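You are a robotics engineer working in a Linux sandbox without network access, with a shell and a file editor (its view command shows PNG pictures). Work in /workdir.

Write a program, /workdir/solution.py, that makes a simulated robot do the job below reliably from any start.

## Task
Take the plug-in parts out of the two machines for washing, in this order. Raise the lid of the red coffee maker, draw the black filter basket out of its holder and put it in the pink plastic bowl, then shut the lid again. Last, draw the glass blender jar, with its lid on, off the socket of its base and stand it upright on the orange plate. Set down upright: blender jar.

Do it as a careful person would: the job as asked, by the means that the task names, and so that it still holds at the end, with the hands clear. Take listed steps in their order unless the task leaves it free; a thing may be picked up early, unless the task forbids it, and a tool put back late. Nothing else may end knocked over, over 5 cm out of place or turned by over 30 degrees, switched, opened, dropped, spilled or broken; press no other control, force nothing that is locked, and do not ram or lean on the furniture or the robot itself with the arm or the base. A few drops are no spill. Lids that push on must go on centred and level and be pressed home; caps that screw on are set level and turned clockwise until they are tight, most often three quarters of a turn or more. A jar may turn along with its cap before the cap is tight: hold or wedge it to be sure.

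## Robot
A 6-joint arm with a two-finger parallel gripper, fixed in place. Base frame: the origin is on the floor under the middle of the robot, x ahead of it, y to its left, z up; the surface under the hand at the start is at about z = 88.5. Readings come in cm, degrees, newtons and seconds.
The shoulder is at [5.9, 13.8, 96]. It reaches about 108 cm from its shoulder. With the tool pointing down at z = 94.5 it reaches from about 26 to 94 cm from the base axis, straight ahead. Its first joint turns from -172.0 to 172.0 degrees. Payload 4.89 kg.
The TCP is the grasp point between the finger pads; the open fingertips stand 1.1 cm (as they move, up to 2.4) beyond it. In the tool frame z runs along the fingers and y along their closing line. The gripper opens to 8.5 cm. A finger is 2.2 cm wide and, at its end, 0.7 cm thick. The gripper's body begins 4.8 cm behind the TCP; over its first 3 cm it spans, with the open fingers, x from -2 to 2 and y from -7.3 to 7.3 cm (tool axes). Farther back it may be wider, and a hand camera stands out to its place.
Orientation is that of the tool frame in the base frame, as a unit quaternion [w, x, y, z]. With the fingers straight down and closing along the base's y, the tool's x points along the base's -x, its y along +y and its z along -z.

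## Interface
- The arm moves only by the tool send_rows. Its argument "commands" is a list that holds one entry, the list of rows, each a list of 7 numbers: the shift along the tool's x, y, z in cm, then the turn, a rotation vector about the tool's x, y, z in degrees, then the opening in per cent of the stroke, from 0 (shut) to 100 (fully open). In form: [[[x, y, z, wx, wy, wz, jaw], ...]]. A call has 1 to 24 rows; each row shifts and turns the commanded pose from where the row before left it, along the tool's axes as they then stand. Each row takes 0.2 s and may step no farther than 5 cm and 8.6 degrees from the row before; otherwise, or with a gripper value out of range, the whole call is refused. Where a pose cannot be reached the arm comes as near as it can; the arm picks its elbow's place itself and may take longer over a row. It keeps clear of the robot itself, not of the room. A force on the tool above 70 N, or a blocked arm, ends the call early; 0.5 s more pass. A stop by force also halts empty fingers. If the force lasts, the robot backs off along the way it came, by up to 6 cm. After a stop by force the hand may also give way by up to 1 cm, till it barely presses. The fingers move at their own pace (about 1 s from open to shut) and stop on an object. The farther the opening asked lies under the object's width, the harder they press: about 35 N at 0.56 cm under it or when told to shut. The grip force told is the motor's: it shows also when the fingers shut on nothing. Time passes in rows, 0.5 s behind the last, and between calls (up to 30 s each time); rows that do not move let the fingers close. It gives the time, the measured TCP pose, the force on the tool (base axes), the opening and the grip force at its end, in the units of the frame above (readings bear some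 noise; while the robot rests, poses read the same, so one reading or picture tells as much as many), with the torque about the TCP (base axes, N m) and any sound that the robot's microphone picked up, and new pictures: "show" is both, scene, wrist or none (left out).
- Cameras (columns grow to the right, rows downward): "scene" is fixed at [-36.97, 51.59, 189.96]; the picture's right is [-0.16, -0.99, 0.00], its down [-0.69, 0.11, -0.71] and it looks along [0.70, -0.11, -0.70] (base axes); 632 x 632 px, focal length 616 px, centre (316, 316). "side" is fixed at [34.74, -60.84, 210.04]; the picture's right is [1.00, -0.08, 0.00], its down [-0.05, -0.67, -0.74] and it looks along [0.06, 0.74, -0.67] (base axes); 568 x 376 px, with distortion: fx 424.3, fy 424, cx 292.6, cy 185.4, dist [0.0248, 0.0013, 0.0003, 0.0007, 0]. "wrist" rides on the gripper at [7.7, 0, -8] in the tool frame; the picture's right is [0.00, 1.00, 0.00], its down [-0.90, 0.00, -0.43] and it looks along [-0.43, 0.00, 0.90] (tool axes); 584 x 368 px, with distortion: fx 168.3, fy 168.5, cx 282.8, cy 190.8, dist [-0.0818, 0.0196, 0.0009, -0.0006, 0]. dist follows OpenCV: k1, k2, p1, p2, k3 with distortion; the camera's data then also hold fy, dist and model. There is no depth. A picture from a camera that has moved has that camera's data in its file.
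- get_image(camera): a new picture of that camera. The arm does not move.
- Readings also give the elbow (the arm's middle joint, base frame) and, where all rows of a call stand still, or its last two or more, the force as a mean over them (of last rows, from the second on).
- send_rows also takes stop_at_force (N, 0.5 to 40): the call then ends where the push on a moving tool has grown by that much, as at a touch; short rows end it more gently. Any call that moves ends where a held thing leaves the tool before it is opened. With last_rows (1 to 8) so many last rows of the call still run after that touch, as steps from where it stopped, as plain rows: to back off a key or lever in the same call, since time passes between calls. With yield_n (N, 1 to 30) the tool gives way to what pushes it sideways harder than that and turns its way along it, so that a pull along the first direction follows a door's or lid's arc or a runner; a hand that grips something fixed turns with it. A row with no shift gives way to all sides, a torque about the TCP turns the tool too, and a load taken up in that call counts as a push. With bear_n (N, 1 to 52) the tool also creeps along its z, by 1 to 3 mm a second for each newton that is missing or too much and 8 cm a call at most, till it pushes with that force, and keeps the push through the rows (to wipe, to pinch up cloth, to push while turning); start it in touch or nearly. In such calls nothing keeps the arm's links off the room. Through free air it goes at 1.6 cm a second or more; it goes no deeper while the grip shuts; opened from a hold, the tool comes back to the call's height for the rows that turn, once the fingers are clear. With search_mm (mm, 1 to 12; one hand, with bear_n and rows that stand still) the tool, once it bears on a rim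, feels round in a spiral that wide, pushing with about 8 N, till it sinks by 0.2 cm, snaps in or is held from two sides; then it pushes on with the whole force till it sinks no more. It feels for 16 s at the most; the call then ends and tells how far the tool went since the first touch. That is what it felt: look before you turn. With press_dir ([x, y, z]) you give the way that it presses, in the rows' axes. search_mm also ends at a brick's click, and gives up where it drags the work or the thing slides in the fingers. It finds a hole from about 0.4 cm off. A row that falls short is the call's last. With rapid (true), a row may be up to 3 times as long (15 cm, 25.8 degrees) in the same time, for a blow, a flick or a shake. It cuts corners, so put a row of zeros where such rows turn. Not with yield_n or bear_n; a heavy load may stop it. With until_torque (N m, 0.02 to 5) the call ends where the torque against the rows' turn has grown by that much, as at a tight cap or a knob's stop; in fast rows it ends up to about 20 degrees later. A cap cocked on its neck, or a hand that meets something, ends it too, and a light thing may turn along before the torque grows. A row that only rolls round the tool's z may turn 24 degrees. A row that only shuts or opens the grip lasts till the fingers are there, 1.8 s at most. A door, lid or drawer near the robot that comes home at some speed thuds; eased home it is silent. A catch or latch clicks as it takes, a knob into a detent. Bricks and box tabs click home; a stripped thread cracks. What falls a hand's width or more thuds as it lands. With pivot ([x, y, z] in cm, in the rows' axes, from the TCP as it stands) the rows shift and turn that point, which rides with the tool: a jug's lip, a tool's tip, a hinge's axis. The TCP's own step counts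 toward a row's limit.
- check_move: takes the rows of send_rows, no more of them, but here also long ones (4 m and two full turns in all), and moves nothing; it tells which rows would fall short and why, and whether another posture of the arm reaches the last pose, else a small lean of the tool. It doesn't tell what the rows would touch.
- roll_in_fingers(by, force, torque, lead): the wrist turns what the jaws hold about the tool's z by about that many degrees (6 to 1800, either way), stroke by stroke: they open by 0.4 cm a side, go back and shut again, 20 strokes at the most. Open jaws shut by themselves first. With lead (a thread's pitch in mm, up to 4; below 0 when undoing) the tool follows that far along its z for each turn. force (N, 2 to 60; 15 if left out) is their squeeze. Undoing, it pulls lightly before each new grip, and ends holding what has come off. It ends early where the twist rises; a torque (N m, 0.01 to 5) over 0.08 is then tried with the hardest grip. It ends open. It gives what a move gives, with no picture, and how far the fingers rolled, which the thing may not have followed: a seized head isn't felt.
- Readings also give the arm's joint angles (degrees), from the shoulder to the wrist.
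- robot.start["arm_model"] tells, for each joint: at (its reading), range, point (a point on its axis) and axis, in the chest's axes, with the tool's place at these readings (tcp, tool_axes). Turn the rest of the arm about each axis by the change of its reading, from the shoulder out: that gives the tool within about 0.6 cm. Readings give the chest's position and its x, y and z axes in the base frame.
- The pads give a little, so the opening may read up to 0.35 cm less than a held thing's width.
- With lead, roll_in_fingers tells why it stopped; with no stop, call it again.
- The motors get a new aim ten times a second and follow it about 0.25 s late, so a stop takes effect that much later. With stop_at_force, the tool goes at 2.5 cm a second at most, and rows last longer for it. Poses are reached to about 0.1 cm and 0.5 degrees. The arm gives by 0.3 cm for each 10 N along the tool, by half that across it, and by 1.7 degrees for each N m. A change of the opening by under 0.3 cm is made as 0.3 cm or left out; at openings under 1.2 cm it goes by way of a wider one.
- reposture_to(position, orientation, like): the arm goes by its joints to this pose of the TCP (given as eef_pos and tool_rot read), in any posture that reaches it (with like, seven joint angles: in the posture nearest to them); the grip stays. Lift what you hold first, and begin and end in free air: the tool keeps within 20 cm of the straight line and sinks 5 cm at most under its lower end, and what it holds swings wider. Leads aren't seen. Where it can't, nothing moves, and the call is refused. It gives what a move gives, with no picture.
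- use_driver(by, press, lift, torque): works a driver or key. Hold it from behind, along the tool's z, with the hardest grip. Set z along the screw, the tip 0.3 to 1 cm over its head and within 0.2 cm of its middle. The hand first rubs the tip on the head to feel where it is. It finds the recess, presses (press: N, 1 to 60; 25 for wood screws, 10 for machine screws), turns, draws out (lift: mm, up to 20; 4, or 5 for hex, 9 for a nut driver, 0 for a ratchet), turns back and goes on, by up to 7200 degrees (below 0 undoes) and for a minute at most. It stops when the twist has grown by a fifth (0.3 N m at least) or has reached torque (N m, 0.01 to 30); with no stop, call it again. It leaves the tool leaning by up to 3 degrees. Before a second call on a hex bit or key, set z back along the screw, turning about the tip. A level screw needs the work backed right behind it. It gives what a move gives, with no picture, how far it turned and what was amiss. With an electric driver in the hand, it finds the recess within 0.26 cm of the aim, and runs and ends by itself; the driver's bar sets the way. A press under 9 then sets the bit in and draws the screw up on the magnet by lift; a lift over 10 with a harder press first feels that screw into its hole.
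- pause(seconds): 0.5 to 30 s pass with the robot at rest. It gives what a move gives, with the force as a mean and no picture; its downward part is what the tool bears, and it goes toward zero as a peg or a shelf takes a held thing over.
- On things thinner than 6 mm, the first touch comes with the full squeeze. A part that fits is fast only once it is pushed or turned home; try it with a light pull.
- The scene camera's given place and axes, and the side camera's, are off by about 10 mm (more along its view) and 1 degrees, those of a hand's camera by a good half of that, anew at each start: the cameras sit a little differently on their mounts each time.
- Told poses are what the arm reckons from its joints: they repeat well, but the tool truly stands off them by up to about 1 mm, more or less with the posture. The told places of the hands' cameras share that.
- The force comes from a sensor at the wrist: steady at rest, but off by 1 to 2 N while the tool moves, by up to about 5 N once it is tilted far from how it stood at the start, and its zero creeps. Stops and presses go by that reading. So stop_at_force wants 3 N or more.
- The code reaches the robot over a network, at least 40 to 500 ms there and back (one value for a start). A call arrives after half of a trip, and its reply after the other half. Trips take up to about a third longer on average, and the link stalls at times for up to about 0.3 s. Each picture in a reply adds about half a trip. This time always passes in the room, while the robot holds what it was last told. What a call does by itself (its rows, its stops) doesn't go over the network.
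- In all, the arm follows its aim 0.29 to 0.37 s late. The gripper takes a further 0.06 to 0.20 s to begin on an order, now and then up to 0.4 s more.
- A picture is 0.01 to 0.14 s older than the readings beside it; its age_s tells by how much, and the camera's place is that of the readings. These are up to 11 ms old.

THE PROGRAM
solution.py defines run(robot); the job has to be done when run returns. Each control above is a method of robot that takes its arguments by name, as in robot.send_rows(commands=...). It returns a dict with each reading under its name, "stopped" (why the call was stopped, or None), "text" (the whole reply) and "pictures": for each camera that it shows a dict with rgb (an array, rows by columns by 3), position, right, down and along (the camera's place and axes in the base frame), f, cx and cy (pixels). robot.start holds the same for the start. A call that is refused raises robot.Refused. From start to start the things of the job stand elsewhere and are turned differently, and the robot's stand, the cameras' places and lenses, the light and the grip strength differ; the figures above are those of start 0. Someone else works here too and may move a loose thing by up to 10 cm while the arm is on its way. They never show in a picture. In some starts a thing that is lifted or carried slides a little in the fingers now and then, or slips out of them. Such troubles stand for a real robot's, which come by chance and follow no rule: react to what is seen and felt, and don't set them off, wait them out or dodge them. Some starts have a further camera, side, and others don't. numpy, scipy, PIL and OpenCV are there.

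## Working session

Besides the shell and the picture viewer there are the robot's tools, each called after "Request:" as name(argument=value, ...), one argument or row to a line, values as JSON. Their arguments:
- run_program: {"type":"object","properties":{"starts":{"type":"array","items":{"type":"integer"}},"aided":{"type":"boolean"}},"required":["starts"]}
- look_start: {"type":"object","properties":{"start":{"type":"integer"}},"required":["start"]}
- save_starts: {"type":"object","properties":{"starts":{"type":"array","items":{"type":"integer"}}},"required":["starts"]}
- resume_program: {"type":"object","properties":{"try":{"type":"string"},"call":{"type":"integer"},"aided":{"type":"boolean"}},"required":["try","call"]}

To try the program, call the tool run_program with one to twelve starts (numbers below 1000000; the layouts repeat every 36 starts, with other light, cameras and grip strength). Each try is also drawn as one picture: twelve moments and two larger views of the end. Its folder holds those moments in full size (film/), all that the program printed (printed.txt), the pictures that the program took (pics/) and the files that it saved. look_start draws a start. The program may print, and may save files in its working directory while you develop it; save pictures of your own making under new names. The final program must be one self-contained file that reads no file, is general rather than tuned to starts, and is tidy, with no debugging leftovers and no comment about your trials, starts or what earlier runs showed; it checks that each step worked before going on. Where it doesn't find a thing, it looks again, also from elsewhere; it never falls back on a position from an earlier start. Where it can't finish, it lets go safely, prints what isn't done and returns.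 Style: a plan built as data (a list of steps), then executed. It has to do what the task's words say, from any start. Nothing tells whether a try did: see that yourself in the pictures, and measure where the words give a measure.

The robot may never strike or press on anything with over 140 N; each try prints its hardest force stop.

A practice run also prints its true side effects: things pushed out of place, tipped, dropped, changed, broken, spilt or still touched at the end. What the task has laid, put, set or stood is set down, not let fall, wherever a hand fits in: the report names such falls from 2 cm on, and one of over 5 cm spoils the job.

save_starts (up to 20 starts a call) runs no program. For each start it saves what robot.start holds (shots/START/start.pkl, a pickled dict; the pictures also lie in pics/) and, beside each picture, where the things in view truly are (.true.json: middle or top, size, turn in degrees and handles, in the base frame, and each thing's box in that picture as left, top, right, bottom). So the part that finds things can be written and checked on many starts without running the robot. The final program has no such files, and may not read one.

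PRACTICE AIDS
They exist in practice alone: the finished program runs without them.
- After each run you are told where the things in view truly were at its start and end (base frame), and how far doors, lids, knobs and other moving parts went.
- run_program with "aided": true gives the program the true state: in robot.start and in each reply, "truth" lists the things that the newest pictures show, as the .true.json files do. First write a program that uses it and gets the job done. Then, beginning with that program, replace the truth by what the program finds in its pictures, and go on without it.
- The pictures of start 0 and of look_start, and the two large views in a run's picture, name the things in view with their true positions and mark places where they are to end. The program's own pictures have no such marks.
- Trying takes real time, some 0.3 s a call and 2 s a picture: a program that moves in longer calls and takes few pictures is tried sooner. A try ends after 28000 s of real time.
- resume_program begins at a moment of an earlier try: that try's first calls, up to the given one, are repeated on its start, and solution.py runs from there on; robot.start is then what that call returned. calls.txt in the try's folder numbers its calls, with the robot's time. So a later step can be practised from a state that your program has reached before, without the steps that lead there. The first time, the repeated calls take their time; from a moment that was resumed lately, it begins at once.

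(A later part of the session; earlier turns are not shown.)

```bash
cd /workdir && ls && ls dev src && cat dev/build.sh && cat src/d_arm.py
```

```text
dev
pics
runs
shots
solution.py
src
start0
dev:
base.py
build.sh
cal0.py
cal1.py
cam.py
col.py
crops.py
ed.py
fault_move.py
final_v27.py
final_v32.py
fits.py
g1.py
geo.py
geo2.py
geo3.py
geo4.py
geo5.py
geo6.py
geo7.py
harness.py
lib.py
loc_test.py
m1.png
m2.png
m_scene0.png
m_wrist0.png
meas.py
mock.py
mock2.py
mock3.py
mock4.py
mont.py
mover.py
poses.py
py
sh.py
show.py
src_pinch
src_v24
src_v26
t1.py
t2.py
t3.py
t4.py
t5.py
t6.py
t7.py
t8.py
tab.py
tab2.py
x1.py
x10.py
x11.py
x12.py
x2.py
x3.py
x4.py
x5.py
x6.py
x7.py
x8.py
x9.py

src:
a_geometry.py
b_camera.py
c_shapes.py
d_arm.py
e_steps.py
f_plan.py
#!/bin/bash
cd /workdir
if [ "$1" = final ]; then cat src/[a-z]_*.py > solution.py; else cat src/[a-z]_*.py dev/harness.py > solution.py; fi
python -c "import ast;ast.parse(open('solution.py').read())" && wc -l solution.py
# ---------------------------------------------------------------- the arm

Pose = namedtuple("Pose", "place axes")
JOINTS, WAIST_LIMIT = [0, 1, 3, 4, 5, 6], -98
FINGERTIP, FINGER_HALF_WIDTH, WRIST_BEHIND = 2.4, 1.1, 24.2
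SHUT, SLIM, OPEN = 0, 30, 100


class Slipped(Trouble):
    """What was held has left the fingers."""


class FellShort(Trouble):
    """The arm does not reach where it was sent."""


def with_tip(point, axes, tip):
    """The pose that brings this point of the tool (tool axes) to a point of the room."""
    return Pose(point - axes @ np.asarray(tip, float), axes)


class Load(namedtuple("Load", "axes foot")):
    """A thing in the hand: the tool's axes in which it is upright, and its foot in those axes."""

    def at(self, point):
        return with_tip(point, self.axes, self.foot)

    @property
    def forward(self):
        return unit(level(self.axes[:, 2]))

    @property
    def camera_side(self):
        return unit(level(self.axes[:, 0]))

    def swung(self, angle):
        return Load(turn(UP, angle) @ self.axes, self.foot)

    def tilted(self, angle):
        """With the fingers raised by this angle."""
        return Load(turn(np.cross(self.forward, UP), angle) @ self.axes, self.foot)


def between(start, end, share):
    swing = Rotation.from_matrix(start.axes.T @ end.axes).as_rotvec()
    return Pose(start.place + share * (end.place - start.place),
                start.axes @ Rotation.from_rotvec(share * swing).as_matrix())


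def apart(start, end):
    return (np.linalg.norm(end.place - start.place),
            np.degrees(Rotation.from_matrix(start.axes.T @ end.axes).magnitude()))


class Linkage:
    """The arm's geometry, to tell beforehand how comfortably it reaches a pose."""

    def __init__(self, start):
        model = start["arm_model"]
        chest, chest_axes = np.array(start["chest position"]), np.array(start["chest axes"]).T
        self.zero = np.array(model["at"])[JOINTS]
        self.low, self.high = np.array(model["range"])[JOINTS].T
        self.points = np.array(model["point"])[JOINTS] @ chest_axes.T + chest
        self.directions = unit(np.array(model["axis"])[JOINTS]) @ chest_axes.T
        tool = Rotation.from_matrix(chest_axes @ np.array(model["tool_axes"]).T).as_matrix()
        self.tool = Pose(chest_axes @ np.array(model["tcp"]) + chest, tool)
        self.foot = level(self.points[0])

    def forward(self, joints):
        """The tool's pose, and how it changes with each joint."""
        axes, shift, points, directions = np.eye(3), np.zeros(3), [], []
        for point, direction, angle in zip(self.points, self.directions, joints - self.zero):
            points.append(axes @ point + shift)
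            directions.append(axes @ direction)
            swing = cv2.Rodrigues(direction * np.radians(angle))[0]
            axes, shift = axes @ swing, shift + axes @ (point - swing @ point)
        pose = Pose(axes @ self.tool.place + shift, axes @ self.tool.axes)
        return pose, np.vstack([np.cross(directions, pose.place - points).T, 30 * np.array(directions).T])

    def solve(self, goal, joints):
        for _ in range(40):
            pose, slope = self.forward(joints)
            miss = np.concatenate([goal.place - pose.place, 30 * cv2.Rodrigues(goal.axes @ pose.axes.T)[0].ravel()])
            if np.linalg.norm(miss) < 0.05:
                return joints
            change = np.degrees(np.linalg.solve(slope.T @ slope + 0.5 * np.eye(6), slope.T @ miss))
            joints = np.clip(joints + change * min(1, 20 / np.abs(change).max()), self.low, self.high)
        return None

    def strain(self, joints, poses):
        """How far into the margins of its joints the arm gets on straight ways through the poses."""
        worst, start = 0.0, self.forward(joints)[0]
        for end in poses:
            for share in np.linspace(0.2, 1, 5):
                joints = self.solve(between(start, end, share), joints)
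                if joints is None:
                    return np.inf
                waist, shoulder, elbow, tilt, wrist, roll = joints
                to_body = [WAIST_LIMIT - waist, np.interp(waist, [20, 40, 75, 120], [-36, -15, -11, 5]) - shoulder]
                over = [(-18 - shoulder) / 2, (elbow - 138) / 2, 28 - elbow, tilt - 262,
                        abs(wrist - 90) - 50, abs(roll) - 150, *np.multiply(to_body, 2)]
                worst = max(worst, np.sum(np.maximum(over, 0)))
            start = end
        return worst


class Arm:
    """Straight moves, the grip and the wrist camera."""

    def __init__(self, robot):
        self.robot, self.linkage = robot, Linkage(robot.start)
        self.jaw, self.mount, self.views = OPEN, np.zeros(6), []
        self.read(robot.start)

    def read(self, reply):
        w, x, y, z = reply["tool_rot"]
        self.pose = Pose(np.array(reply["eef_pos"], float), Rotation.from_quat([x, y, z, w]).as_matrix())
        self.joints = np.array(reply["joint angles"], float)[JOINTS]
        self.force = np.array(reply.get("mean force") or reply["wrist_force"], float)
        self.moment, self.width = np.array(reply["moment"], float), reply["width"]

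    def shifted(self, shift):
        return Pose(self.pose.place + shift, self.pose.axes)

    def at_height(self, z):
        return Pose(level(self.pose.place) + z * UP, self.pose.axes)

    def waist_turn(self, low, high):
        """Poses through which the first joint alone turns into this range."""
        waist, foot = self.joints[0], self.linkage.foot
        spins = [turn(UP, angle) for angle in np.linspace(0, np.clip(waist, low, high) - waist, 5)[1:]]
        return [Pose(foot + spin @ (self.pose.place - foot), spin @ self.pose.axes) for spin in spins]

    def strain(self, *poses):
        return self.linkage.strain(self.joints, poses)

    def send(self, rows, **options):
        reply = self.robot.send_rows(commands=[[[*map(float, row), float(self.jaw)] for row in rows]], **options)
        self.read(reply)
        if "left the tool" in (reply["stopped"] or ""):
            raise Slipped("what was held has left the fingers")
        return reply

    def move(self, *poses, step=4.0, feel=None, jaw=None):
        """Go straight through the poses, step cm a row. With feel, stop at a touch of that force and tell so."""
        if jaw is not None:
            self.jaw = jaw
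        rows, here = [], self.pose
        for goal in poses:
            distance, angle = apart(here, goal)
            count = int(np.ceil(max(distance / step, angle / min(7.0, 2.5 * step), 1e-3)))
            way = [between(here, goal, i / count) for i in range(count + 1)]
            rows += [np.concatenate([a.axes.T @ (b.place - a.place),
                                     Rotation.from_matrix(a.axes.T @ b.axes).as_rotvec(degrees=True)])
                     for a, b in zip(way, way[1:])]
            here = goal
        for first in range(0, len(rows), 24):
            reply = self.send(rows[first:first + 24], **({"stop_at_force": feel} if feel else {}))
            if feel and "force" in (reply["stopped"] or ""):
                return True
            if reply["stopped"]:
                raise Trouble(f"the arm was {reply['stopped']}")
            if "out of reach" in reply["text"]:
                break
        distance, angle = apart(self.pose, here)
        if distance > 2 or angle > 5:
            raise FellShort("the arm fell short of its goal")
        return False

    def grip(self, jaw):
        """Set the opening in per cent; gives the width at which the fingers came to rest."""
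        self.jaw = jaw
        self.send([np.zeros(6)])
        return self.width

    def weigh(self):
        """Stand still for a steady reading; gives the upward force on the tool."""
        self.send([np.zeros(6)] * 3)
        return self.force[2]

    def look(self, *poses, jaw=None, step=4.0):
        """The wrist camera's view, after going through the poses as far as the arm gets."""
        with suppress(FellShort):
            self.move(*poses, jaw=jaw, step=step)
        view = View(self.send([np.zeros(6)], show="wrist")["pictures"]["wrist"])
        view.shift(self.mount)
        if self.jaw == OPEN:
            self.views.append(view)
        return view

    def calibrate(self):
        self.mount = mount_offset(self.views[-20:])
        for view in self.views:
            view.shift(self.mount)
```

```bash
cd /workdir && cat src/e_steps.py
```

```text
# ---------------------------------------------------------------- finding the things

Target = namedtuple("Target", "name shape good_fit")
HOLDER = Target("coffee maker", holder_shape, 0.45)
BLENDER = Target("blender", blender_shape, 0.45)
BOWL = Target("bowl", bowl_shape, 0.4)
FILLED_BOWL = Target("bowl", filled_bowl_shape, 0.35)
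PLATE = Target("plate", plate_shape, 0.4)

LOOKOUT_Z = 120.5


class Job:
    """The arm, and what is known about the things so far."""

    def __init__(self, robot):
        self.arm = Arm(robot)
        self.places = {}
        self.machine = None
        self.lid_home = False
        self.empty_moment = np.zeros(3)
        self.let_go = None  # how to set down and release what the hand has, while it has something

    def bearing_of(self, place):
        return float(bearing(place - self.arm.linkage.foot))

    def near_base(self, azimuth, radius, z, pitch, roll=0.0):
        """A pose close to the robot, with the tool raised outwards."""
        return Pose(self.arm.linkage.foot + radius * heading(azimuth) + z * UP, tool_axes(azimuth, pitch, roll))

    def swing_to(self, azimuth, radius, z, pitch, roll=0.0):
        """Poses that lead round the robot to one close to it."""
        start = self.bearing_of(self.arm.pose.place)
        count = int(abs(azimuth - start) // 45)
        on_the_way = np.linspace(start, azimuth, count + 2)[1:-1]
        return ([self.near_base(a, 54, 123, 36) for a in on_the_way]
                + [self.near_base(azimuth, radius, z, pitch, roll)])

    def turn_towards(self, target):
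        """Draw the open hand in, above the things and under the cupboards, and swing it to the target's side."""
        self.arm.move(*self.swing_to(self.bearing_of(self.places[target]), 56, 123.5, 43), jaw=OPEN)

    def lookouts_over(self, target, asides):
        """Poses from which the camera looks down at a thing on the counter, from so far to its left."""
        place = self.places[target]
        distance = np.linalg.norm(place - self.arm.linkage.foot)
        radius, pitch = (np.interp(distance, [40, 70], ends) for ends in ([48, 55], [0, 30]))
        return [self.near_base(self.bearing_of(place) + np.degrees(aside / radius), radius, LOOKOUT_Z, pitch)
                for aside in asides]

    def spot(self, target, views, near, reach, views_needed=1.0):
        """Note where the views show the target; tells whether they do."""
        place, fit = locate(target.shape, views, near, reach, views_needed)
        if fit >= target.good_fit:
            self.places[target] = place
        return fit >= target.good_fit

    def find(self, target, lookouts, views_needed=0.4, step=2.5):
        """Look for the target round its last place, from one lookout after the other that suits the arm."""
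        for pose in lookouts:
            view = self.arm.look(pose if self.arm.strain(pose) < 15 else self.arm.pose, step=step)
            if self.spot(target, [view], self.places[target], 14, views_needed):
                return self.places[target]
        raise Trouble(f"the {target.name} is not to be seen")


def facing(place, yaw, distance, z, pitch):
    """A pose at a distance from a place, with the tool raised towards it."""
    return Pose(place - distance * heading(yaw) + z * UP, tool_axes(yaw, pitch))


def come_down(job):
    """Sink between the cupboard doors, moving out only to stay off the robot's body, and swing to the front."""
    arm = job.arm
    outward = unit(level(arm.pose.place - arm.linkage.foot))
    for z in np.linspace(arm.pose.place[2], 120, 5)[1:]:
        options = {out: Pose(arm.at_height(z).place + out * outward, arm.pose.axes) for out in range(9)}
        arm.move(options[min(options, key=lambda out: arm.strain(options[out]) + out)], jaw=OPEN)
    arm.move(*arm.waist_turn(-80, 10))
    arm.move(job.near_base(job.bearing_of(arm.pose.place), 48, 122, 35))


def is_under_cupboards(job):
    return job.arm.pose.place[2] < 124


def survey(job):
    """Sweep the counter with the wrist camera, and more widely for what is still missing."""
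    arm = job.arm
    way = 1 if job.bearing_of(arm.pose.place) < 0 else -1
    # azimuth, radius, z, pitch, roll
    sweeps = [[(-40, 52, 133, 64, 0), (0, 52, 133, 64, 0), (40, 52, 133, 64, 0),
               (25, 44, 120, 20, 35), (-25, 44, 120, 20, -35)],
              [(-60, 51, 120, 22, 0), (-20, 52, 129, 55, 0), (20, 52, 129, 55, 0), (60, 51, 120, 22, 0)],
              [(60, 57, 130, 64, 0), (0, 44, 120, 10, 0), (-60, 57, 130, 64, 0)]]
    for sweep in sweeps:
        for azimuth, *lookout in sweep:
            arm.look(*job.swing_to(way * azimuth, *lookout))
        arm.calibrate()
        for target, views_needed in ((HOLDER, 1.5), (BLENDER, 1.5), (BOWL, 0.7), (PLATE, 0.7)):
            job.spot(target, arm.views, arm.linkage.foot + 30 * heading(0), 90, views_needed)
        if all_found(job):
            return


def all_found(job):
    return all(target in job.places for target in (HOLDER, BLENDER, BOWL, PLATE))


def look_round(job, target, asides, distance, z, pitch):
    """Look at a machine from several sides, homing in on it; gives the views, or none if it isn't there."""
    arm, views = job.arm, []
    job.turn_towards(target)
    for aside in asides:
        rough = job.places[target]
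        views.append(arm.look(facing(rough, job.bearing_of(rough) + aside, distance, z, pitch)))
        job.spot(target, views if len(views) > 1 else arm.views, rough, 14)
    arm.calibrate()
    return views if job.spot(target, views, job.places[target], 5) else []


# ---------------------------------------------------------------- the coffee maker's lid

def measure_coffee_maker(job):
    """Look at the machine from both sides and from its front, for its axis and its heading."""
    arm = job.arm
    views = look_round(job, HOLDER, (-22, 25, 0), 22, 129.5, 54)
    if not views:
        raise Trouble("the coffee maker is not to be seen")
    side, fit = logo_side(views, job.places[HOLDER])
    if fit < 0.4:
        raise Trouble("the coffee maker's front is not to be seen")
    views.append(arm.look(front_lookout(CoffeeMaker(job.places[HOLDER], side + 180))))
    job.spot(HOLDER, views, job.places[HOLDER], 2)
    side, _ = logo_side(views, job.places[HOLDER])
    job.machine = CoffeeMaker(job.places[HOLDER], side + 180)


def is_measured(job):
    return job.machine is not None


def front_lookout(machine):
    return Pose(machine.ahead(14, 126), tool_axes(machine.yaw - 5, 62))


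def see_lid(job):
    """The angle and sideways offset of the lid; both are 0 if it does not stand up."""
    machine = job.machine
    view = job.arm.look(Pose(machine.ahead(12, 136), tool_axes(machine.yaw - 3, 82)), jaw=OPEN)
    angle, offset = machine.raised_lid(view)
    return (angle, offset) if machine.lid_shows(view, angle) else (0.0, 0.0)


def raise_lid(job):
    """Put the shut fingertips under the lid's tab and push it up along its arc."""
    arm, machine = job.arm, job.machine
    axes = tool_axes(machine.yaw - 8, 80)

    def under(angle, along):
        return with_tip(machine.on_lid(angle, along, -0.3), axes, [-FINGER_HALF_WIDTH, 0, FINGERTIP])

    arm.move(front_lookout(machine), under(-1, 25), jaw=SHUT)
    arm.move(under(-1, 20.7), step=1, feel=6)
    arc = [under(angle, np.interp(angle, [5, 14], [20.7, 19.3])) for angle in np.linspace(2, 79, 21)]
    arm.move(*arc, step=2, feel=10)
    arm.move(arm.shifted(-4 * machine.back))


def lid_is_up(job):
    angle, _ = see_lid(job)
    return angle > 70


def pull_lid_forward(job, angle, offset):
    """Pinch the tab by its sides and draw the lid half way down, where the fingers get behind it."""
    arm, machine = job.arm, job.machine
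    axes = tool_axes(machine.yaw, 85)

    def at_tab(angle, short=1.1):
        return with_tip(machine.on_lid(angle, 21.0, 0, offset), axes, [0, 0, short])

    arm.move(at_tab(angle, 8), jaw=85)
    arm.move(at_tab(angle), step=1.5, feel=6)
    job.let_go = leave_tab
    arm.grip(49)
    with suppress(Slipped):
        arm.move(*map(at_tab, np.linspace(angle, 45, 10)[1:]), step=1.5, feel=15)
    leave_tab(job)


def leave_tab(job):
    job.let_go = None
    job.arm.grip(85)
    job.arm.move(job.arm.shifted(-5 * job.machine.back))


def shut_lid(job):
    """Bring the lid down along its arc with the shut fingertips and ease it home."""
    arm, machine = job.arm, job.machine
    job.turn_towards(HOLDER)
    angle, offset = see_lid(job)
    if angle > 48:
        pull_lid_forward(job, angle, offset)
        angle, _ = see_lid(job)
        if angle > 50:
            raise Trouble("the lid did not come forward")
    axes, tip = tool_axes(machine.yaw - 5, 78), np.array([FINGER_HALF_WIDTH, 0, FINGERTIP])

    def over(angle, along=20.0):
        return with_tip(machine.on_lid(angle, along, 0.4), axes, tip)

    arm.move(over(44, 27), jaw=SHUT)
    arm.move(over(54, 24), over(54), step=2, feel=8)
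    arm.move(*map(over, np.linspace(50, 6, 12)), step=2, feel=8)
    touched = arm.move(over(-3), step=0.15, feel=5)
    job.lid_home = touched and (arm.pose.place + arm.pose.axes @ tip)[2] < HINGE_Z + 1.2
    arm.move(arm.shifted(3 * UP), front_lookout(machine))


def lid_is_shut(job):
    return job.lid_home and see_lid(job)[0] == 0


# ---------------------------------------------------------------- the filter basket

BAIL_IN_FINGERS = np.array([0, 0, 1.0])


def across_bail(machine, bail, pitch):
    """Tool axes that lean away from the raised lid and close across the bail, the camera left or in front."""
    fingers = tool_axes(machine.yaw, pitch)[:, 2]
    closing = unit(np.cross(fingers, heading(bail)))
    if np.cross(closing, fingers) @ heading(machine.yaw + 125) < 0:
        closing = -closing
    return np.column_stack([np.cross(closing, fingers), closing, fingers])


def see_bail(job):
    """The direction of the basket's bail in the holder; None if it shows there from no lookout."""
    arm, machine = job.arm, job.machine
    in_front = Pose(machine.ahead(10, 131), tool_axes(machine.yaw, 58))
    job.turn_towards(HOLDER)
    arm.move(in_front)
    for distance, z, pitch in ((0, 124.5, 40), (2, 126, 45)):
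        view = arm.look(Pose(machine.ahead(distance, z), tool_axes(machine.yaw, pitch)))
        bail, fit = bail_lie([view], machine.axis)
        if fit > 0.3:
            return bail
    arm.move(in_front)
    job.turn_towards(BOWL)
    return None


def draw_basket(job, bail):
    """Take the basket by its bail and draw it out of the holder, clear of the raised lid."""
    arm, machine = job.arm, job.machine

    def at_bail(pitch, rise=0.0, ahead=0.0):
        return with_tip(machine.ahead(ahead, BAIL_Z + rise), across_bail(machine, bail, pitch), BAIL_IN_FINGERS)

    arm.move(at_bail(42, 7, 2.5), at_bail(30, 3.5, 2), jaw=SLIM)
    arm.move(at_bail(30), step=1, feel=6)
    job.let_go = put_basket_down
    if not 0.3 < arm.grip(SHUT) < 1.2:
        raise Slipped("the fingers missed the bail")
    arm.move(at_bail(30, 4), at_bail(38, 7, 1), at_bail(52, 11.8, 2.5), step=1.5, feel=10)
    arm.move(at_bail(52, 11.8, 17), step=2.5)
    axes = across_bail(machine, bail, 30)
    return Load(axes, BAIL_IN_FINGERS - BAIL_HEIGHT * axes.T @ UP)


def basket_over(job, basket, height, aside=0.0):
    """The pose with the basket at this height over the bowl, or aside so that the camera looks past it."""
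    return basket.at(job.places[BOWL] + (BOWL_FLOOR + height) * UP - aside * basket.camera_side)


def turned_for_bowl(job, basket):
    """The basket swung round as far as suits the arm over the bowl."""
    def cost(turned):
        way = basket_over(job, turned, 19, 8), basket_over(job, turned, 0)
        return job.arm.strain(*way) + apart(job.arm.pose, way[0])[1] / 10

    return min(map(basket.swung, range(-120, 41, 20)), key=cost)


def lower_basket(job, basket):
    """Carry the basket over the bowl, wherever that now stands, and set it down in it."""
    arm, turned = job.arm, turned_for_bowl(job, basket)
    job.find(BOWL, [basket_over(job, turned, 19, aside) for aside in (8, 18, -4)])
    for _ in range(4):
        aim, over_bowl = job.places[BOWL], partial(basket_over, job, turned_for_bowl(job, basket))
        arm.move(over_bowl(14), step=2.5)
        seen = job.find(BOWL, [over_bowl(8), over_bowl(14, 8), over_bowl(19, 18)])
        if np.linalg.norm(seen - aim) > 2:
            continue
        arm.move(over_bowl(8), step=2)
        if not arm.move(over_bowl(2.5), step=1, feel=4):
            arm.move(over_bowl(-1.5), step=0.3, feel=3)
        if arm.pose.place[2] < over_bowl(2.5).place[2]:
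            return
        arm.move(arm.shifted(8 * UP), step=2)
    raise Trouble("the basket does not go down into the bowl")


def leave_bail(job):
    arm = job.arm
    job.let_go = None
    arm.grip(SLIM)
    arm.move(arm.shifted(-4 * arm.pose.axes[:, 2]), step=1, feel=4)


def put_basket_down(job):
    """Lower the basket, if it is still held, onto whatever is under it."""
    arm = job.arm
    if arm.grip(SHUT) > 0.3:
        arm.move(arm.at_height(COUNTER + 6), step=0.5, feel=5)
    leave_bail(job)


def move_basket(job):
    bail = see_bail(job)
    if bail is not None:
        lower_basket(job, draw_basket(job, bail))
        leave_bail(job)
        job.arm.move(job.arm.at_height(LOOKOUT_Z))


def basket_is_in_bowl(job):
    """The bowl's rim shows all round the basket, which hides its floor."""
    for pose in job.lookouts_over(BOWL, (0, 12, -12)):
        view = job.arm.look(pose, jaw=OPEN)
        if job.spot(FILLED_BOWL, [view], job.places[BOWL], 12, 0.5):
            job.places[BOWL] = job.places[FILLED_BOWL]
            if bowl_is_covered(view, job.places[BOWL]):
                return True
    return False


# ---------------------------------------------------------------- the blender jar

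# The jar is too heavy to be pinched by its handle. Both fingers go through the handle, one above
# the other, and spread: the jar then hangs on the upper finger and leans against the lower one.
HOOK_Z, HOOK_PITCH, HOOK_SKEW = 117.4, 80, 3
HOOK_INSIDE_BAR, HOOK_SLACK, SPREAD = 2.3, 0.4, 75
FREE_LEAN, LOADED_LEAN = 3, 7.5
JAR_WEIGHT, JAR_MOMENT = 9.4, 0.55
CARRY_HEIGHT, CARRY_TILT, GENTLY = 12, 12, 1.5


def hook_axes(axes, lean):
    """The tool's axes for the hook, with the heading and the side of the camera that these axes have."""
    camera_left = np.cross(axes[:, 2], axes[:, 0])[2] > 0
    return tool_axes(bearing(axes[:, 2]), HOOK_PITCH, (90 - lean) * (1 if camera_left else -1))


def hook_jar(job, views):
    """Put the fingers through the jar's handle and spread them; gives the load and where its foot is."""
    arm = job.arm
    handle, fit = handle_side(views, job.places[BLENDER])
    if fit < 0.25:
        raise Trouble("the jar's handle is not to be seen")
    side = np.sign(wrap(handle - job.bearing_of(job.places[BLENDER])))
    yaw = handle - side * (90 - HOOK_SKEW)
    bar = job.places[BLENDER] + BAR_RADIUS * heading(handle)

    def in_handle(depth, rise=0.0, lean=FREE_LEAN):
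        place = bar - HOOK_INSIDE_BAR * heading(handle) + depth * heading(yaw) + (HOOK_Z + rise) * UP
        return Pose(place, tool_axes(yaw, HOOK_PITCH, side * (90 - lean)))

    arm.move(in_handle(-17, 6), jaw=SLIM)
    for depth in (-12, -6):
        views.append(arm.look(in_handle(depth), step=2.5))
        bars = grid(bar, 1.0, 0.05)
        bar, _ = peak(bars, bar_fit(views, bars))
    if bar_fit(views[-1:], bar[None])[0] < 0.15:
        arm.move(in_handle(-17, 6), step=2.5)
        raise Trouble("the jar's handle is not where it was")
    arm.move(in_handle(-5), step=1)
    job.let_go = slide_out_of_handle
    if arm.move(in_handle(-0.7), step=0.4, feel=5) and apart(arm.pose, in_handle(-0.7))[0] > 1:
        raise Trouble("the fingers met the jar's handle")
    job.let_go = leave_handle
    arm.grip(SPREAD)
    arm.move(in_handle(0), step=0.3, feel=6)
    hooked = in_handle(0, HOOK_SLACK, LOADED_LEAN)
    foot = bar - BAR_RADIUS * heading(handle) + JAR_FOOT_Z * UP
    return Load(hooked.axes, hooked.axes.T @ (foot - hooked.place)), foot


def draw_jar(job, jar, foot):
    """Lift the jar straight off its socket, lean it back on the hand and draw it away from its base."""
    arm = job.arm
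    arm.weigh()
    job.empty_moment = arm.pose.axes.T @ arm.moment
    job.let_go = partial(return_jar, seated=jar.at(foot - HOOK_SLACK * UP))
    arm.move(jar.at(foot), step=0.2, feel=25)
    if arm.move(jar.at(foot + 2.5 * UP), step=0.4, feel=25):
        raise Trouble("the jar does not come off its socket")
    weigh_jar(job)
    job.let_go = put_jar_down
    leaning = jar.tilted(CARRY_TILT)
    arm.move(leaning.at(foot + 4.5 * UP), step=0.8)
    arm.move(leaning.at(foot + 4.5 * UP - 15 * jar.forward), step=GENTLY)


def return_jar(job, seated):
    job.arm.move(seated, step=0.3, feel=2 * JAR_WEIGHT)
    leave_handle(job)


def weigh_jar(job):
    """Make sure by its twist on the hand that the jar hangs there; gives the upward force on the tool."""
    arm = job.arm
    force = arm.weigh()
    if abs((arm.pose.axes.T @ arm.moment - job.empty_moment)[2]) < JAR_MOMENT / 2:
        job.let_go = leave_handle
        raise Slipped("the jar is not on the fingers")
    return force


def jar_over(job, jar, heights, ahead=0.0, aside=0.0):
    """Poses with the jar at these heights over the plate, turned to suit the arm and to spare the bowl."""
    def poses(swing):
        turned = jar.swung(swing)
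        place = job.places[PLATE] + ahead * turned.forward + aside * turned.camera_side
        return [turned.tilted(CARRY_TILT if height >= CARRY_HEIGHT else 0).at(place + (PLATE_FLOOR + height) * UP)
                for height in heights]

    def cost(swing):
        way = poses(swing)
        wrist = way[-1].place - WRIST_BEHIND * way[-1].axes[:, 2]
        to_bowl = np.linalg.norm(level(wrist) - job.places[BOWL]) if min(heights) < 10 else np.inf
        turning = apart(job.arm.pose, way[0])[1]
        return job.arm.strain(*way) + 2 * max(30 - to_bowl, 0) + turning / 10

    return poses(min(range(-90, 46, 5), key=cost))


def look_past_jar(job, jar):
    """Look for the plate from round about its last place, with the jar in the hand."""
    lookouts = (jar_over(job, jar, [CARRY_HEIGHT - 1], ahead, aside)[0]
                for ahead, aside in ((-9, -3), (-2, -12), (-18, -8), (-12, 9), (0, 0)))
    with suppress(Trouble):
        job.find(PLATE, lookouts, 0.3, GENTLY)


def plate_is_under_jar(job):
    """Whether the plate still shows where it was last seen."""
    aim = job.places[PLATE]
    return job.spot(PLATE, [job.arm.look()], aim, 14, 0.2) and np.linalg.norm(job.places[PLATE] - aim) < 1.5


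def land_jar(job):
    """Go down until the jar touches, and on until its weight has left the fingers."""
    arm = job.arm
    hanging = weigh_jar(job)
    lowest = COUNTER + HOOK_Z - JAR_FOOT_Z - 0.5
    arm.move(arm.at_height(lowest), step=0.25, feel=5)
    while arm.weigh() - hanging < 0.8 * JAR_WEIGHT and arm.pose.place[2] > lowest:
        arm.move(arm.shifted(-0.2 * UP))


def lower_jar(job, jar):
    """Carry the jar over the plate, wherever that now stands, and set it down on it."""
    arm = job.arm
    for attempt in range(4):
        if attempt:
            look_past_jar(job, jar)
        high, low, _ = jar_over(job, jar, [CARRY_HEIGHT, 3, 0])
        arm.move(high, step=GENTLY)
        arm.move(low, step=1)
        if plate_is_under_jar(job):
            land_jar(job)
            if plate_is_under_jar(job):
                return
            arm.move(low, step=0.4)
        arm.move(high, step=GENTLY)
    raise Trouble("the plate does not show under the jar")


def leave_handle(job):
    """Ease the fingers off the standing jar's handle, then take them out."""
    arm = job.arm
    job.let_go = slide_out_of_handle
    forward = unit(level(arm.pose.axes[:, 2]))
    eased = Pose(arm.pose.place - 0.2 * UP - 0.6 * forward, hook_axes(arm.pose.axes, FREE_LEAN))
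    arm.move(eased, step=0.3, feel=6)
    slide_out_of_handle(job)


def slide_out_of_handle(job):
    """Bring the fingers together and draw them back, feeling for the way where they catch."""
    arm = job.arm
    arm.grip(SLIM)
    forward, outward = (unit(level(arm.pose.axes[:, i])) for i in (2, 0))
    out = arm.shifted(-5 * forward)
    for nudge in (0.3, -0.6, 0.3):
        if not arm.move(out, step=0.4, feel=4):
            job.let_go = None
            arm.move(arm.shifted(6 * outward + 4 * UP), step=1, feel=5)
            return
        arm.move(arm.shifted(0.2 * forward + nudge * outward), step=0.3)
        out = Pose(out.place + nudge * outward, out.axes)
    raise Trouble("the fingers do not come out of the jar's handle")


def put_jar_down(job):
    """Stand the jar on whatever is under it."""
    arm = job.arm
    arm.move(Pose(arm.pose.place, hook_axes(arm.pose.axes, LOADED_LEAN)), step=1)
    land_jar(job)
    leave_handle(job)


def rise_beside_jar(job):
    """Go up till the hand can pass over the standing jar."""
    arm = job.arm
    forward = unit(level(arm.pose.axes[:, 2]))
    lowered = turn(np.cross(UP, forward), 15) @ arm.pose.axes
    arm.move(Pose(level(arm.pose.place) + 10 * forward + 125 * UP, lowered), step=2.5)


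def move_jar(job):
    job.turn_towards(PLATE)
    job.find(PLATE, job.lookouts_over(PLATE, (0, -16, 10)), 0.6, step=4)
    views = look_round(job, BLENDER, (28, 4, -20), 20, 133, 64)
    if views:
        jar, foot = hook_jar(job, views)
        draw_jar(job, jar, foot)
        lower_jar(job, jar)
        leave_handle(job)
        rise_beside_jar(job)


def jar_is_on_plate(job):
    """The upright jar and the plate show, the one well within the other."""
    arm, plate, views = job.arm, job.places[PLATE], []
    job.turn_towards(PLATE)
    for pose in job.lookouts_over(PLATE, (-19, -25, -14)):
        views.append(arm.look(pose))
        jar, fit = locate(standing_jar_shape, views, plate, 2, 0.7)
        if fit > 0.4 and job.spot(PLATE, views, plate, 8, 0.4):
            if np.linalg.norm(jar - job.places[PLATE]) < PLATE_RADIUS - COLLAR_RADIUS:
                return True
    return False
```

```bash
cd /workdir && cat src/f_plan.py src/a_geometry.py && cat dev/mock4.py
```

```text
# ---------------------------------------------------------------- the plan

Step = namedtuple("Step", "name act worked tries")

PLAN = [
    Step("bring the hand down to the counter", come_down, is_under_cupboards, 2),
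    Step("find the machines, the bowl and the plate", survey, all_found, 2),
    Step("measure the coffee maker", measure_coffee_maker, is_measured, 2),
    Step("raise the coffee maker's lid", raise_lid, lid_is_up, 3),
    Step("put the filter basket in the bowl", move_basket, basket_is_in_bowl, 5),
    Step("shut the coffee maker's lid", shut_lid, lid_is_shut, 3),
    Step("stand the blender jar on the plate", move_jar, jar_is_on_plate, 4),
]


def free_hand(job):
    """Set down and let go of what is still held, then back away; tells whether the hand is free."""
    arm = job.arm
    for _ in range(3):
        with suppress(Trouble, arm.robot.Refused):
            if job.let_go:
                job.let_go(job)
            if arm.pose.place[2] < LOOKOUT_Z:
                arm.move(arm.shifted(-3 * arm.pose.axes[:, 2]), step=1, feel=6)
                arm.move(arm.at_height(LOOKOUT_Z + 3), step=1.5, feel=6)
            arm.move(*arm.waist_turn(WAIST_LIMIT, np.inf), step=1.5, feel=6)
            break
    return job.let_go is None


def carry_out(job, step):
    """Try a step until its check passes; tells whether it did."""
    for _ in range(step.tries):
        try:
            step.act(job)
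            if step.worked(job):
                return True
            print(f"{step.name}: the check shows that it did not work")
        except (Trouble, job.arm.robot.Refused) as trouble:
            print(f"{step.name}: {trouble}")
            if not free_hand(job):
                break
    return False


def run(robot):
    job = Job(robot)
    for number, step in enumerate(PLAN):
        if not carry_out(job, step):
            print("Not done: " + "; ".join(left.name for left in PLAN[number:]))
            return
        print(f"Done: {step.name}")
"""Take the filter basket and the blender jar out of their machines for washing.

Lengths are in cm, angles in degrees and forces in N, all in the robot's base frame.
The things are found with the wrist camera, by fitting their shapes to the pictures.
"""
from collections import namedtuple
from contextlib import suppress
from functools import partial

import cv2
import numpy as np
from scipy.ndimage import map_coordinates
from scipy.optimize import least_squares
from scipy.spatial.transform import Rotation

UP = np.array([0.0, 0.0, 1.0])


class Trouble(Exception):
    """A step did not work."""


# ---------------------------------------------------------------- geometry

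def unit(v):
    return v / np.linalg.norm(v, axis=-1, keepdims=True)


def heading(angle):
    """Level unit vectors at these angles from the base's x."""
    a = np.radians(angle)
    return np.stack([np.cos(a), np.sin(a), np.zeros_like(a)], axis=-1)


def bearing(v):
    return np.degrees(np.arctan2(v[..., 1], v[..., 0]))


def level(v):
    return v * [1.0, 1.0, 0.0]


def wrap(angle):
    return (angle + 180) % 360 - 180


def turn(axis, angle):
    return Rotation.from_rotvec(np.radians(angle) * np.asarray(axis, float)).as_matrix()


def tool_axes(yaw, pitch, roll=0.0):
    """Tool frame with the fingers down (pitch 0) or raised towards yaw (level at 90)."""
    return turn(UP, yaw) @ turn([0, 1, 0], -pitch) @ np.diag([-1.0, 1.0, -1.0]) @ turn(UP, roll)


def steps(reach, step):
    return np.arange(-reach, reach + step / 2, step)


def grid(middle, reach, step):
    """Level square grid of points round a middle."""
    x, y = np.meshgrid(steps(reach, step), steps(reach, step))
    return middle + np.stack([x.ravel(), y.ravel(), np.zeros(x.size)], axis=-1)


def ramp(x, zero, one):
    return np.clip((x - zero) / (one - zero), 0, 1)


# the opening move from all kinds of start poses, and all the sweeps
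import mock2, lib, sys, io, contextlib, copy, numpy as np
from mock2 import *
Ls=layouts()
lib.View=FakeView; lib.mount_offset=lambda v:np.zeros(6)
def go(l,r,az,z,sweeps=False):
    m=Mock(l); goal=Pose(r*heading(az)+z*UP,tool_axes(0,0)); q=m.k.solve(goal,np.array([az-20,-5,60,55,90,az-20.]))
    if q is None or q[0]<-112 or q[1]<np.interp(q[0],[25,30,35,45,75,120],[-60,-31,-21,-17,-15,3]): return None
    m.q=q; m.pose=goal; st=dict(l['d']); x,y,zz,w=Rotation.from_matrix(goal.axes).as_quat()
    st.update({'eef_pos':goal.place.tolist(),'tool_rot':[w,x,y,zz],'joint angles':[q[0],q[1],0,*q[2:]]}); m.start=st
    job=Job(m); path=[]; send=m.send_rows
    def spy(**k):
        out=send(**k); path.append(m.pose.place.copy()); return out
    m.send_rows=spy
    come_down(job)
    outs=[round(float(np.linalg.norm(level(p-goal.place))),1) for p in path[:4]]
    if sweeps:
        lib.locate=lambda *a:(np.zeros(3),0); survey(job)
    R=np.array([x for w,x in m.rec],float); lim=np.interp(R[:,2],[25,30,35,45,75,120],[-60,-31,-21,-17,-15,3])
    return dict(q1=round(q[0]),outs=outs,ok=bool(R[:,0].all()),dq=round(R[:,1].max()),body=round((R[:,3]-lim).min(),1),q1min=round(R[:,2].min()),top=R[-1,8].round(1),topS=np.array([x[8] for w,x in m.rec if w=='survey']+[0]).max().round(1),clear=R[:,9:17].min(0).round().tolist())
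for r,z in ((38.8,147.5),(47,147.3),(36,123),(43,123),(54,123),(64,106.8)):
    for az in (-75,-50,-20,20,35,47,60,82,100):
        o=go(Ls[2],r,az,z)
        if o: print(r,z,az,*[o[k] for k in ('q1','outs','ok','dq','body','q1min','top')])
for i in (2,9,20,29,31,0):
    for az in (-30,30): print('sweeps',i,az,go(Ls[i],38.8,az,147.5,True))
```

```bash
cd /workdir && tail -40 solution.py; ls runs | tail -5; for d in $(ls -d runs/* | tail -1); do ls $d; find $d -name printed.txt | head -3 | xargs -I{} sh -c 'echo {}; head -c 2500 {}'; done; cat dev/ed.py; sed -n 1,80p dev/mock2.py
```

```text
                arm.move(arm.at_height(LOOKOUT_Z + 3), step=1.5, feel=6)
            arm.move(*arm.waist_turn(WAIST_LIMIT, np.inf), step=1.5, feel=6)
            break
    return job.let_go is None


def carry_out(job, step):
    """Try a step until its check passes; tells whether it did."""
    for _ in range(step.tries):
        try:
            step.act(job)
            if step.worked(job):
                return True
            print(f"{step.name}: the check shows that it did not work")
        except (Trouble, job.arm.robot.Refused) as trouble:
            print(f"{step.name}: {trouble}")
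            if not free_hand(job):
                break
    return False


def run(robot):
    job = Job(robot)
    for number, step in enumerate(PLAN):
        if not carry_out(job, step):
            print("Not done: " + "; ".join(left.name for left in PLAN[number:]))
            return
        print(f"Done: {step.name}")

def run(robot):
    job = Job(robot); arm = job.arm
    def check(shift):
        R = arm.pose.axes.T
        rows = [[*map(float, R @ shift), 0., 0., 0., 100.], [*map(float, R @ ((118 - arm.pose.place[2]) * UP)), 0., 0., 0., 100.]]
        return robot.check_move(commands=[rows])
    az = job.bearing_of(arm.pose.place)
    for s in (0, 6):
        r = check(s * heading(az - 45 * np.sign(az))); print(s, {k: v for k, v in r.items() if k != 'pictures'})
    for d in (0, 45, 90):
        print(d, ['body' in check(s * heading(az - d * np.sign(az)))['text'] for s in range(9)])
033_start72038
033_start72075
035_start72025
036_start72025
036_start74
calls.txt
film
film.png
pics
printed.txt
solution.py
runs/036_start74/printed.txt
0 {'stopped': None, 'text': "would fall short: row 2 (row 2: the arm would meet the robot's body; short by 5.8 cm and 0.0 degrees; no clear posture reaches the last pose from here; it does with the tool turned by [-15.0, 0.0, 0.0] degrees about the base axes)", 'would fall short': "row 2 (row 2: the arm would meet the robot's body; short by 5.8 cm and 0.0 degrees; no clear posture reaches the last pose from here; it does with the tool turned by [-15.0, 0.0, 0.0] degrees about the base axes)"}
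6 {'stopped': None, 'text': 'every row is in reach', 'every row is in reach': ''}
0 [True, True, False, False, False, False, False, False, False]
45 [True, True, False, False, False, False, False, False, False]
90 [True, True, True, True, True, True, True, True, True]
def sub(f,a,b):
    f='/workdir/'+f; s=open(f).read(); assert s.count(a)>=1,(f,a); open(f,'w').write(s.replace(a,b))
def fun(f,name,new):
    """replace a top-level def (or a method, if new is indented)"""
    import re
    f='/workdir/'+f; s=open(f).read(); ind=re.match(' *',new).group()
    a=s.index('\n'+ind+'def '+name+'(')+1
    m=re.search(r'\n\n+(?= {0,%d}\S)'%len(ind),s[a:])
    b=a+m.start() if m else len(s.rstrip('\n'))
    open(f,'w').write(s[:a]+new.rstrip('\n')+s[b:])
import lib,sys,json,glob,pickle,io,contextlib,numpy as np
from lib import *
from geo import layouts,hand
np.set_printoptions(precision=1,suppress=True,linewidth=170)
class FakeView:
    def __init__(s,*a): pass
    def shift(s,o): pass
class Mock:
    class Refused(Exception): pass
    def __init__(s,l,move=(0,0)):
        s.l=l; s.start=l['d']; s.k=Linkage(l['d']); s.q=s.k.zero.copy(); s.pose=s.k.tool; s.w=8.5; s.rec=[]; s.held=None; s.lid=8.8; s.down=0; s.hook=0; s.P=level(np.array(l['th']['plastic plate']['centre'])); s.n=0
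        s.O=l['O']; s.J=l['W'](6.5,49,0); s.bar=s.J+9.4*heading(l['yaw']+108); s.cm=CoffeeMaker(s.O,l['yaw']+6); s.t=0
    def links(s,p,z):
        k=s.k; axes,shift,P=np.eye(3),np.zeros(3),[]
        for point,direction,angle in zip(k.points,k.directions,s.q-k.zero):
            P.append(axes@point+shift); sw=cv2.Rodrigues(direction*np.radians(angle))[0]; axes,shift=axes@sw,shift+axes@(point-sw@point)
        C=s.l['L'](np.array([p-26*z,P[4],P[3]])); r=np.array([5.5,7,7])
        corner=np.min(np.hypot(np.maximum(79-C[:,1],0),np.maximum(136.2-C[:,2],0))-r)
        Q=(C-[-4.5,61.5,114.3])@turn(UP,38); mw=np.min(np.linalg.norm(np.c_[np.maximum(-Q[:,0],0),np.maximum(-Q[:,1],0),np.maximum(Q[:,2],0)],axis=1)-r)
        B=s.l['L'](np.array(s.l['th']['plastic bowl']['centre'])); bowl=np.min(np.hypot(np.maximum(np.linalg.norm((C-B)[:,:2],axis=1)-7.7,0),np.maximum(C[:,2]-97.5,0))-r)
        return corner,mw,bowl,np.min(C[:,2]-r)-88.5
    def send_rows(s,commands,stop_at_force=None,show=None):
        stop=None; s.n+=1; f=sys._getframe(1); names=[]
        while f: names.append(f.f_code.co_name); f=f.f_back
        who=[n for n in names if n not in('send','move','look','grip','weigh','find','<listcomp>','weigh_jar','look_round','turn_towards')][0]
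        for r in commands[0]:
            assert np.linalg.norm(r[:3])<=5 and np.linalg.norm(r[3:6])<=8.6
            p=s.pose.place+s.pose.axes@r[:3]; R=s.pose.axes@Rotation.from_rotvec(r[3:6],degrees=True).as_matrix(); s.pose=Pose(p,R); s.t+=.2
            s.w=r[6]*.085
            if r[6]>0: s.held=None
            elif np.linalg.norm(p-s.O-118*UP)<1.5 and s.lid>70: s.held='b'
            if s.held: s.w=.57
            if r[6]==75 and (s.hook or np.linalg.norm(p-s.bar-117.4*UP)<3): s.hook=1
            else: s.hook=0
            if who=='raise_lid': s.lid=79.5
            if who=='pull_lid_forward': s.lid=43
            q=s.k.solve(s.pose,s.q); ok=q is not None
            if ok and (q[0]<-105 or (q[4]>151 and q[3]>243) or q[2]>160 or q[1]<np.interp(q[0],[25,30,35,45,75,120],[-60,-31,-21,-17,-15,3])): s.body=getattr(s,'body',set())|{(who,int(q[0]/3)*3,int(q[1]/3)*3)}
            dq=np.abs(q-s.q).max() if ok else 0; s.q=q if ok else s.q
            z=R[:,2]; top=max(p[2]-29.8*z[2]+3.9*np.hypot(*z[:2]),p[2]-24.2*z[2]+4)
            P=s.l['L'](hand(max(s.w/2,.0))@R.T+p); cyl=lambda x,y,r,h:np.hypot(np.maximum(np.hypot(P[:,0]-x,P[:,1]-y)-r,0),np.maximum(P[:,2]-h,0)).min()
            Q=(P-[-4.5,61.5,114.3])@turn(UP,38); mw=np.min(np.linalg.norm(np.c_[np.maximum(-Q[:,0],0),np.maximum(-Q[:,1],0),np.maximum(Q[:,2],0)],axis=1))
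            s.hi=max(getattr(s,'hi',0),(96+42.5*np.cos(np.radians(s.q[1]))+39.2*np.cos(np.radians(s.q[1]+s.q[2]))+6.7)*(who!='come_down')); s.rec.append((who,[ok,dq,*s.q,top+1000*0,cyl(0,0,9,122.5 if s.lid>1 else 119.5),cyl(*s.l['L'](s.P)[:2],6.5,115.6) if who in('jar_is_on_plate','rise_beside_jar') else cyl(6.5,49,6.5,128.5),cyl(4,24.7,6,109),mw,*s.links(p,z)]))
            if stop_at_force and r[:3]@R[2]<0:
                if who=='shut_lid' and (p+R@[1.1,0,2.4])[2]<119.2: stop='force'; s.lid=0
                if s.held=='b' and p[2]<99.3: stop='force'
                if s.hook and p[2]<104.9 and who=='land_jar': stop='force'
            if stop: break
        hang=s.hook and s.pose.place[2]>104.9 and (s.pose.place[2]>117.8 or np.linalg.norm(level(s.pose.place)-s.bar)>5)
        x,y,z,w=Rotation.from_matrix(s.pose.axes).as_quat(); q=s.q
        return {'eef_pos':s.pose.place.tolist(),'tool_rot':[w,x,y,z],'wrist_force':[0,0,-9.4*hang],'moment':(.55*hang*s.pose.axes[:,2]).tolist(),'width':s.w,'joint angles':[q[0],q[1],0,*q[2:]],'stopped':stop,'text':'','pictures':{'wrist':None}}
def trial(l,shift=np.zeros(3)):
    m=Mock(l); tc=lambda n:level(np.array(l['th'][n]['centre']))+turn(UP,l['yaw'])@shift
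    m.P=tc('plastic plate')
    def locate(shape,views,mid,reach,need=1):
        n=shape.__name__
        return {'holder_shape':m.O,'blender_shape':m.J,'bowl_shape':tc('plastic bowl'),'filled_bowl_shape':tc('plastic bowl'),'basket_shape':tc('plastic bowl')}.get(n,tc('plastic plate')),.9
    lib.locate=locate; lib.bowl_is_covered=lambda v,m:True; lib.View=FakeView; lib.mount_offset=lambda v:np.zeros(6); lib.logo_side=lambda v,a:(l['yaw']+186,1); lib.handle_side=lambda v,a:(l['yaw']+108,1)
    lib.bail_lie=lambda v,a:((l['yaw']+96)%180,1); lib.bar_fit=lambda v,b:1-np.linalg.norm(b-m.bar,axis=1)
    lib.CoffeeMaker.raised_lid=lambda s,v:(m.lid,0); lib.CoffeeMaker.lid_shows=lambda s,v,a:a>25
    out=io.StringIO()
    with contextlib.redirect_stdout(out): lib.run(m)
    return m,[x for x in out.getvalue().split('\n') if x and not x.startswith('Done')]
if __name__=='__main__':
    Ls=layouts(); A={}; sh=np.array([*map(float,sys.argv[1:3]),0.]) if len(sys.argv)>2 else np.zeros(3)
    for l in Ls:
        m,msg=trial(l,sh); bad=sorted({w for w,r in m.rec if not r[0]})
        if msg or bad or hasattr(m,'body'): print(l['s'],bad,msg[:3],list(getattr(m,'body',[]))[:4])
        if m.hi>152.5: print(l['s'],'hi',m.hi,m.q)
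        for w,r in m.rec: A.setdefault(w,[]).append(r+[l['s']])
    print('calls',m.n,'t',m.t); print('%22s'%'','dq, q1 q2 q3 q4 q5 q6 ranges, top, hand: cm/blender/moka/microwave; links: corner/microwave/bowl/counter')
    for w,r in A.items():
        r=np.array(r,float); print('%22s'%w,'%3.0f'%r[:,1].max(),' '.join('%4.0f..%-4.0f'%(r[:,i].min(),r[:,i].max()) for i in range(2,8)),'%.1f'%r[:,8].max(),r[:,9:17].min(0))
```

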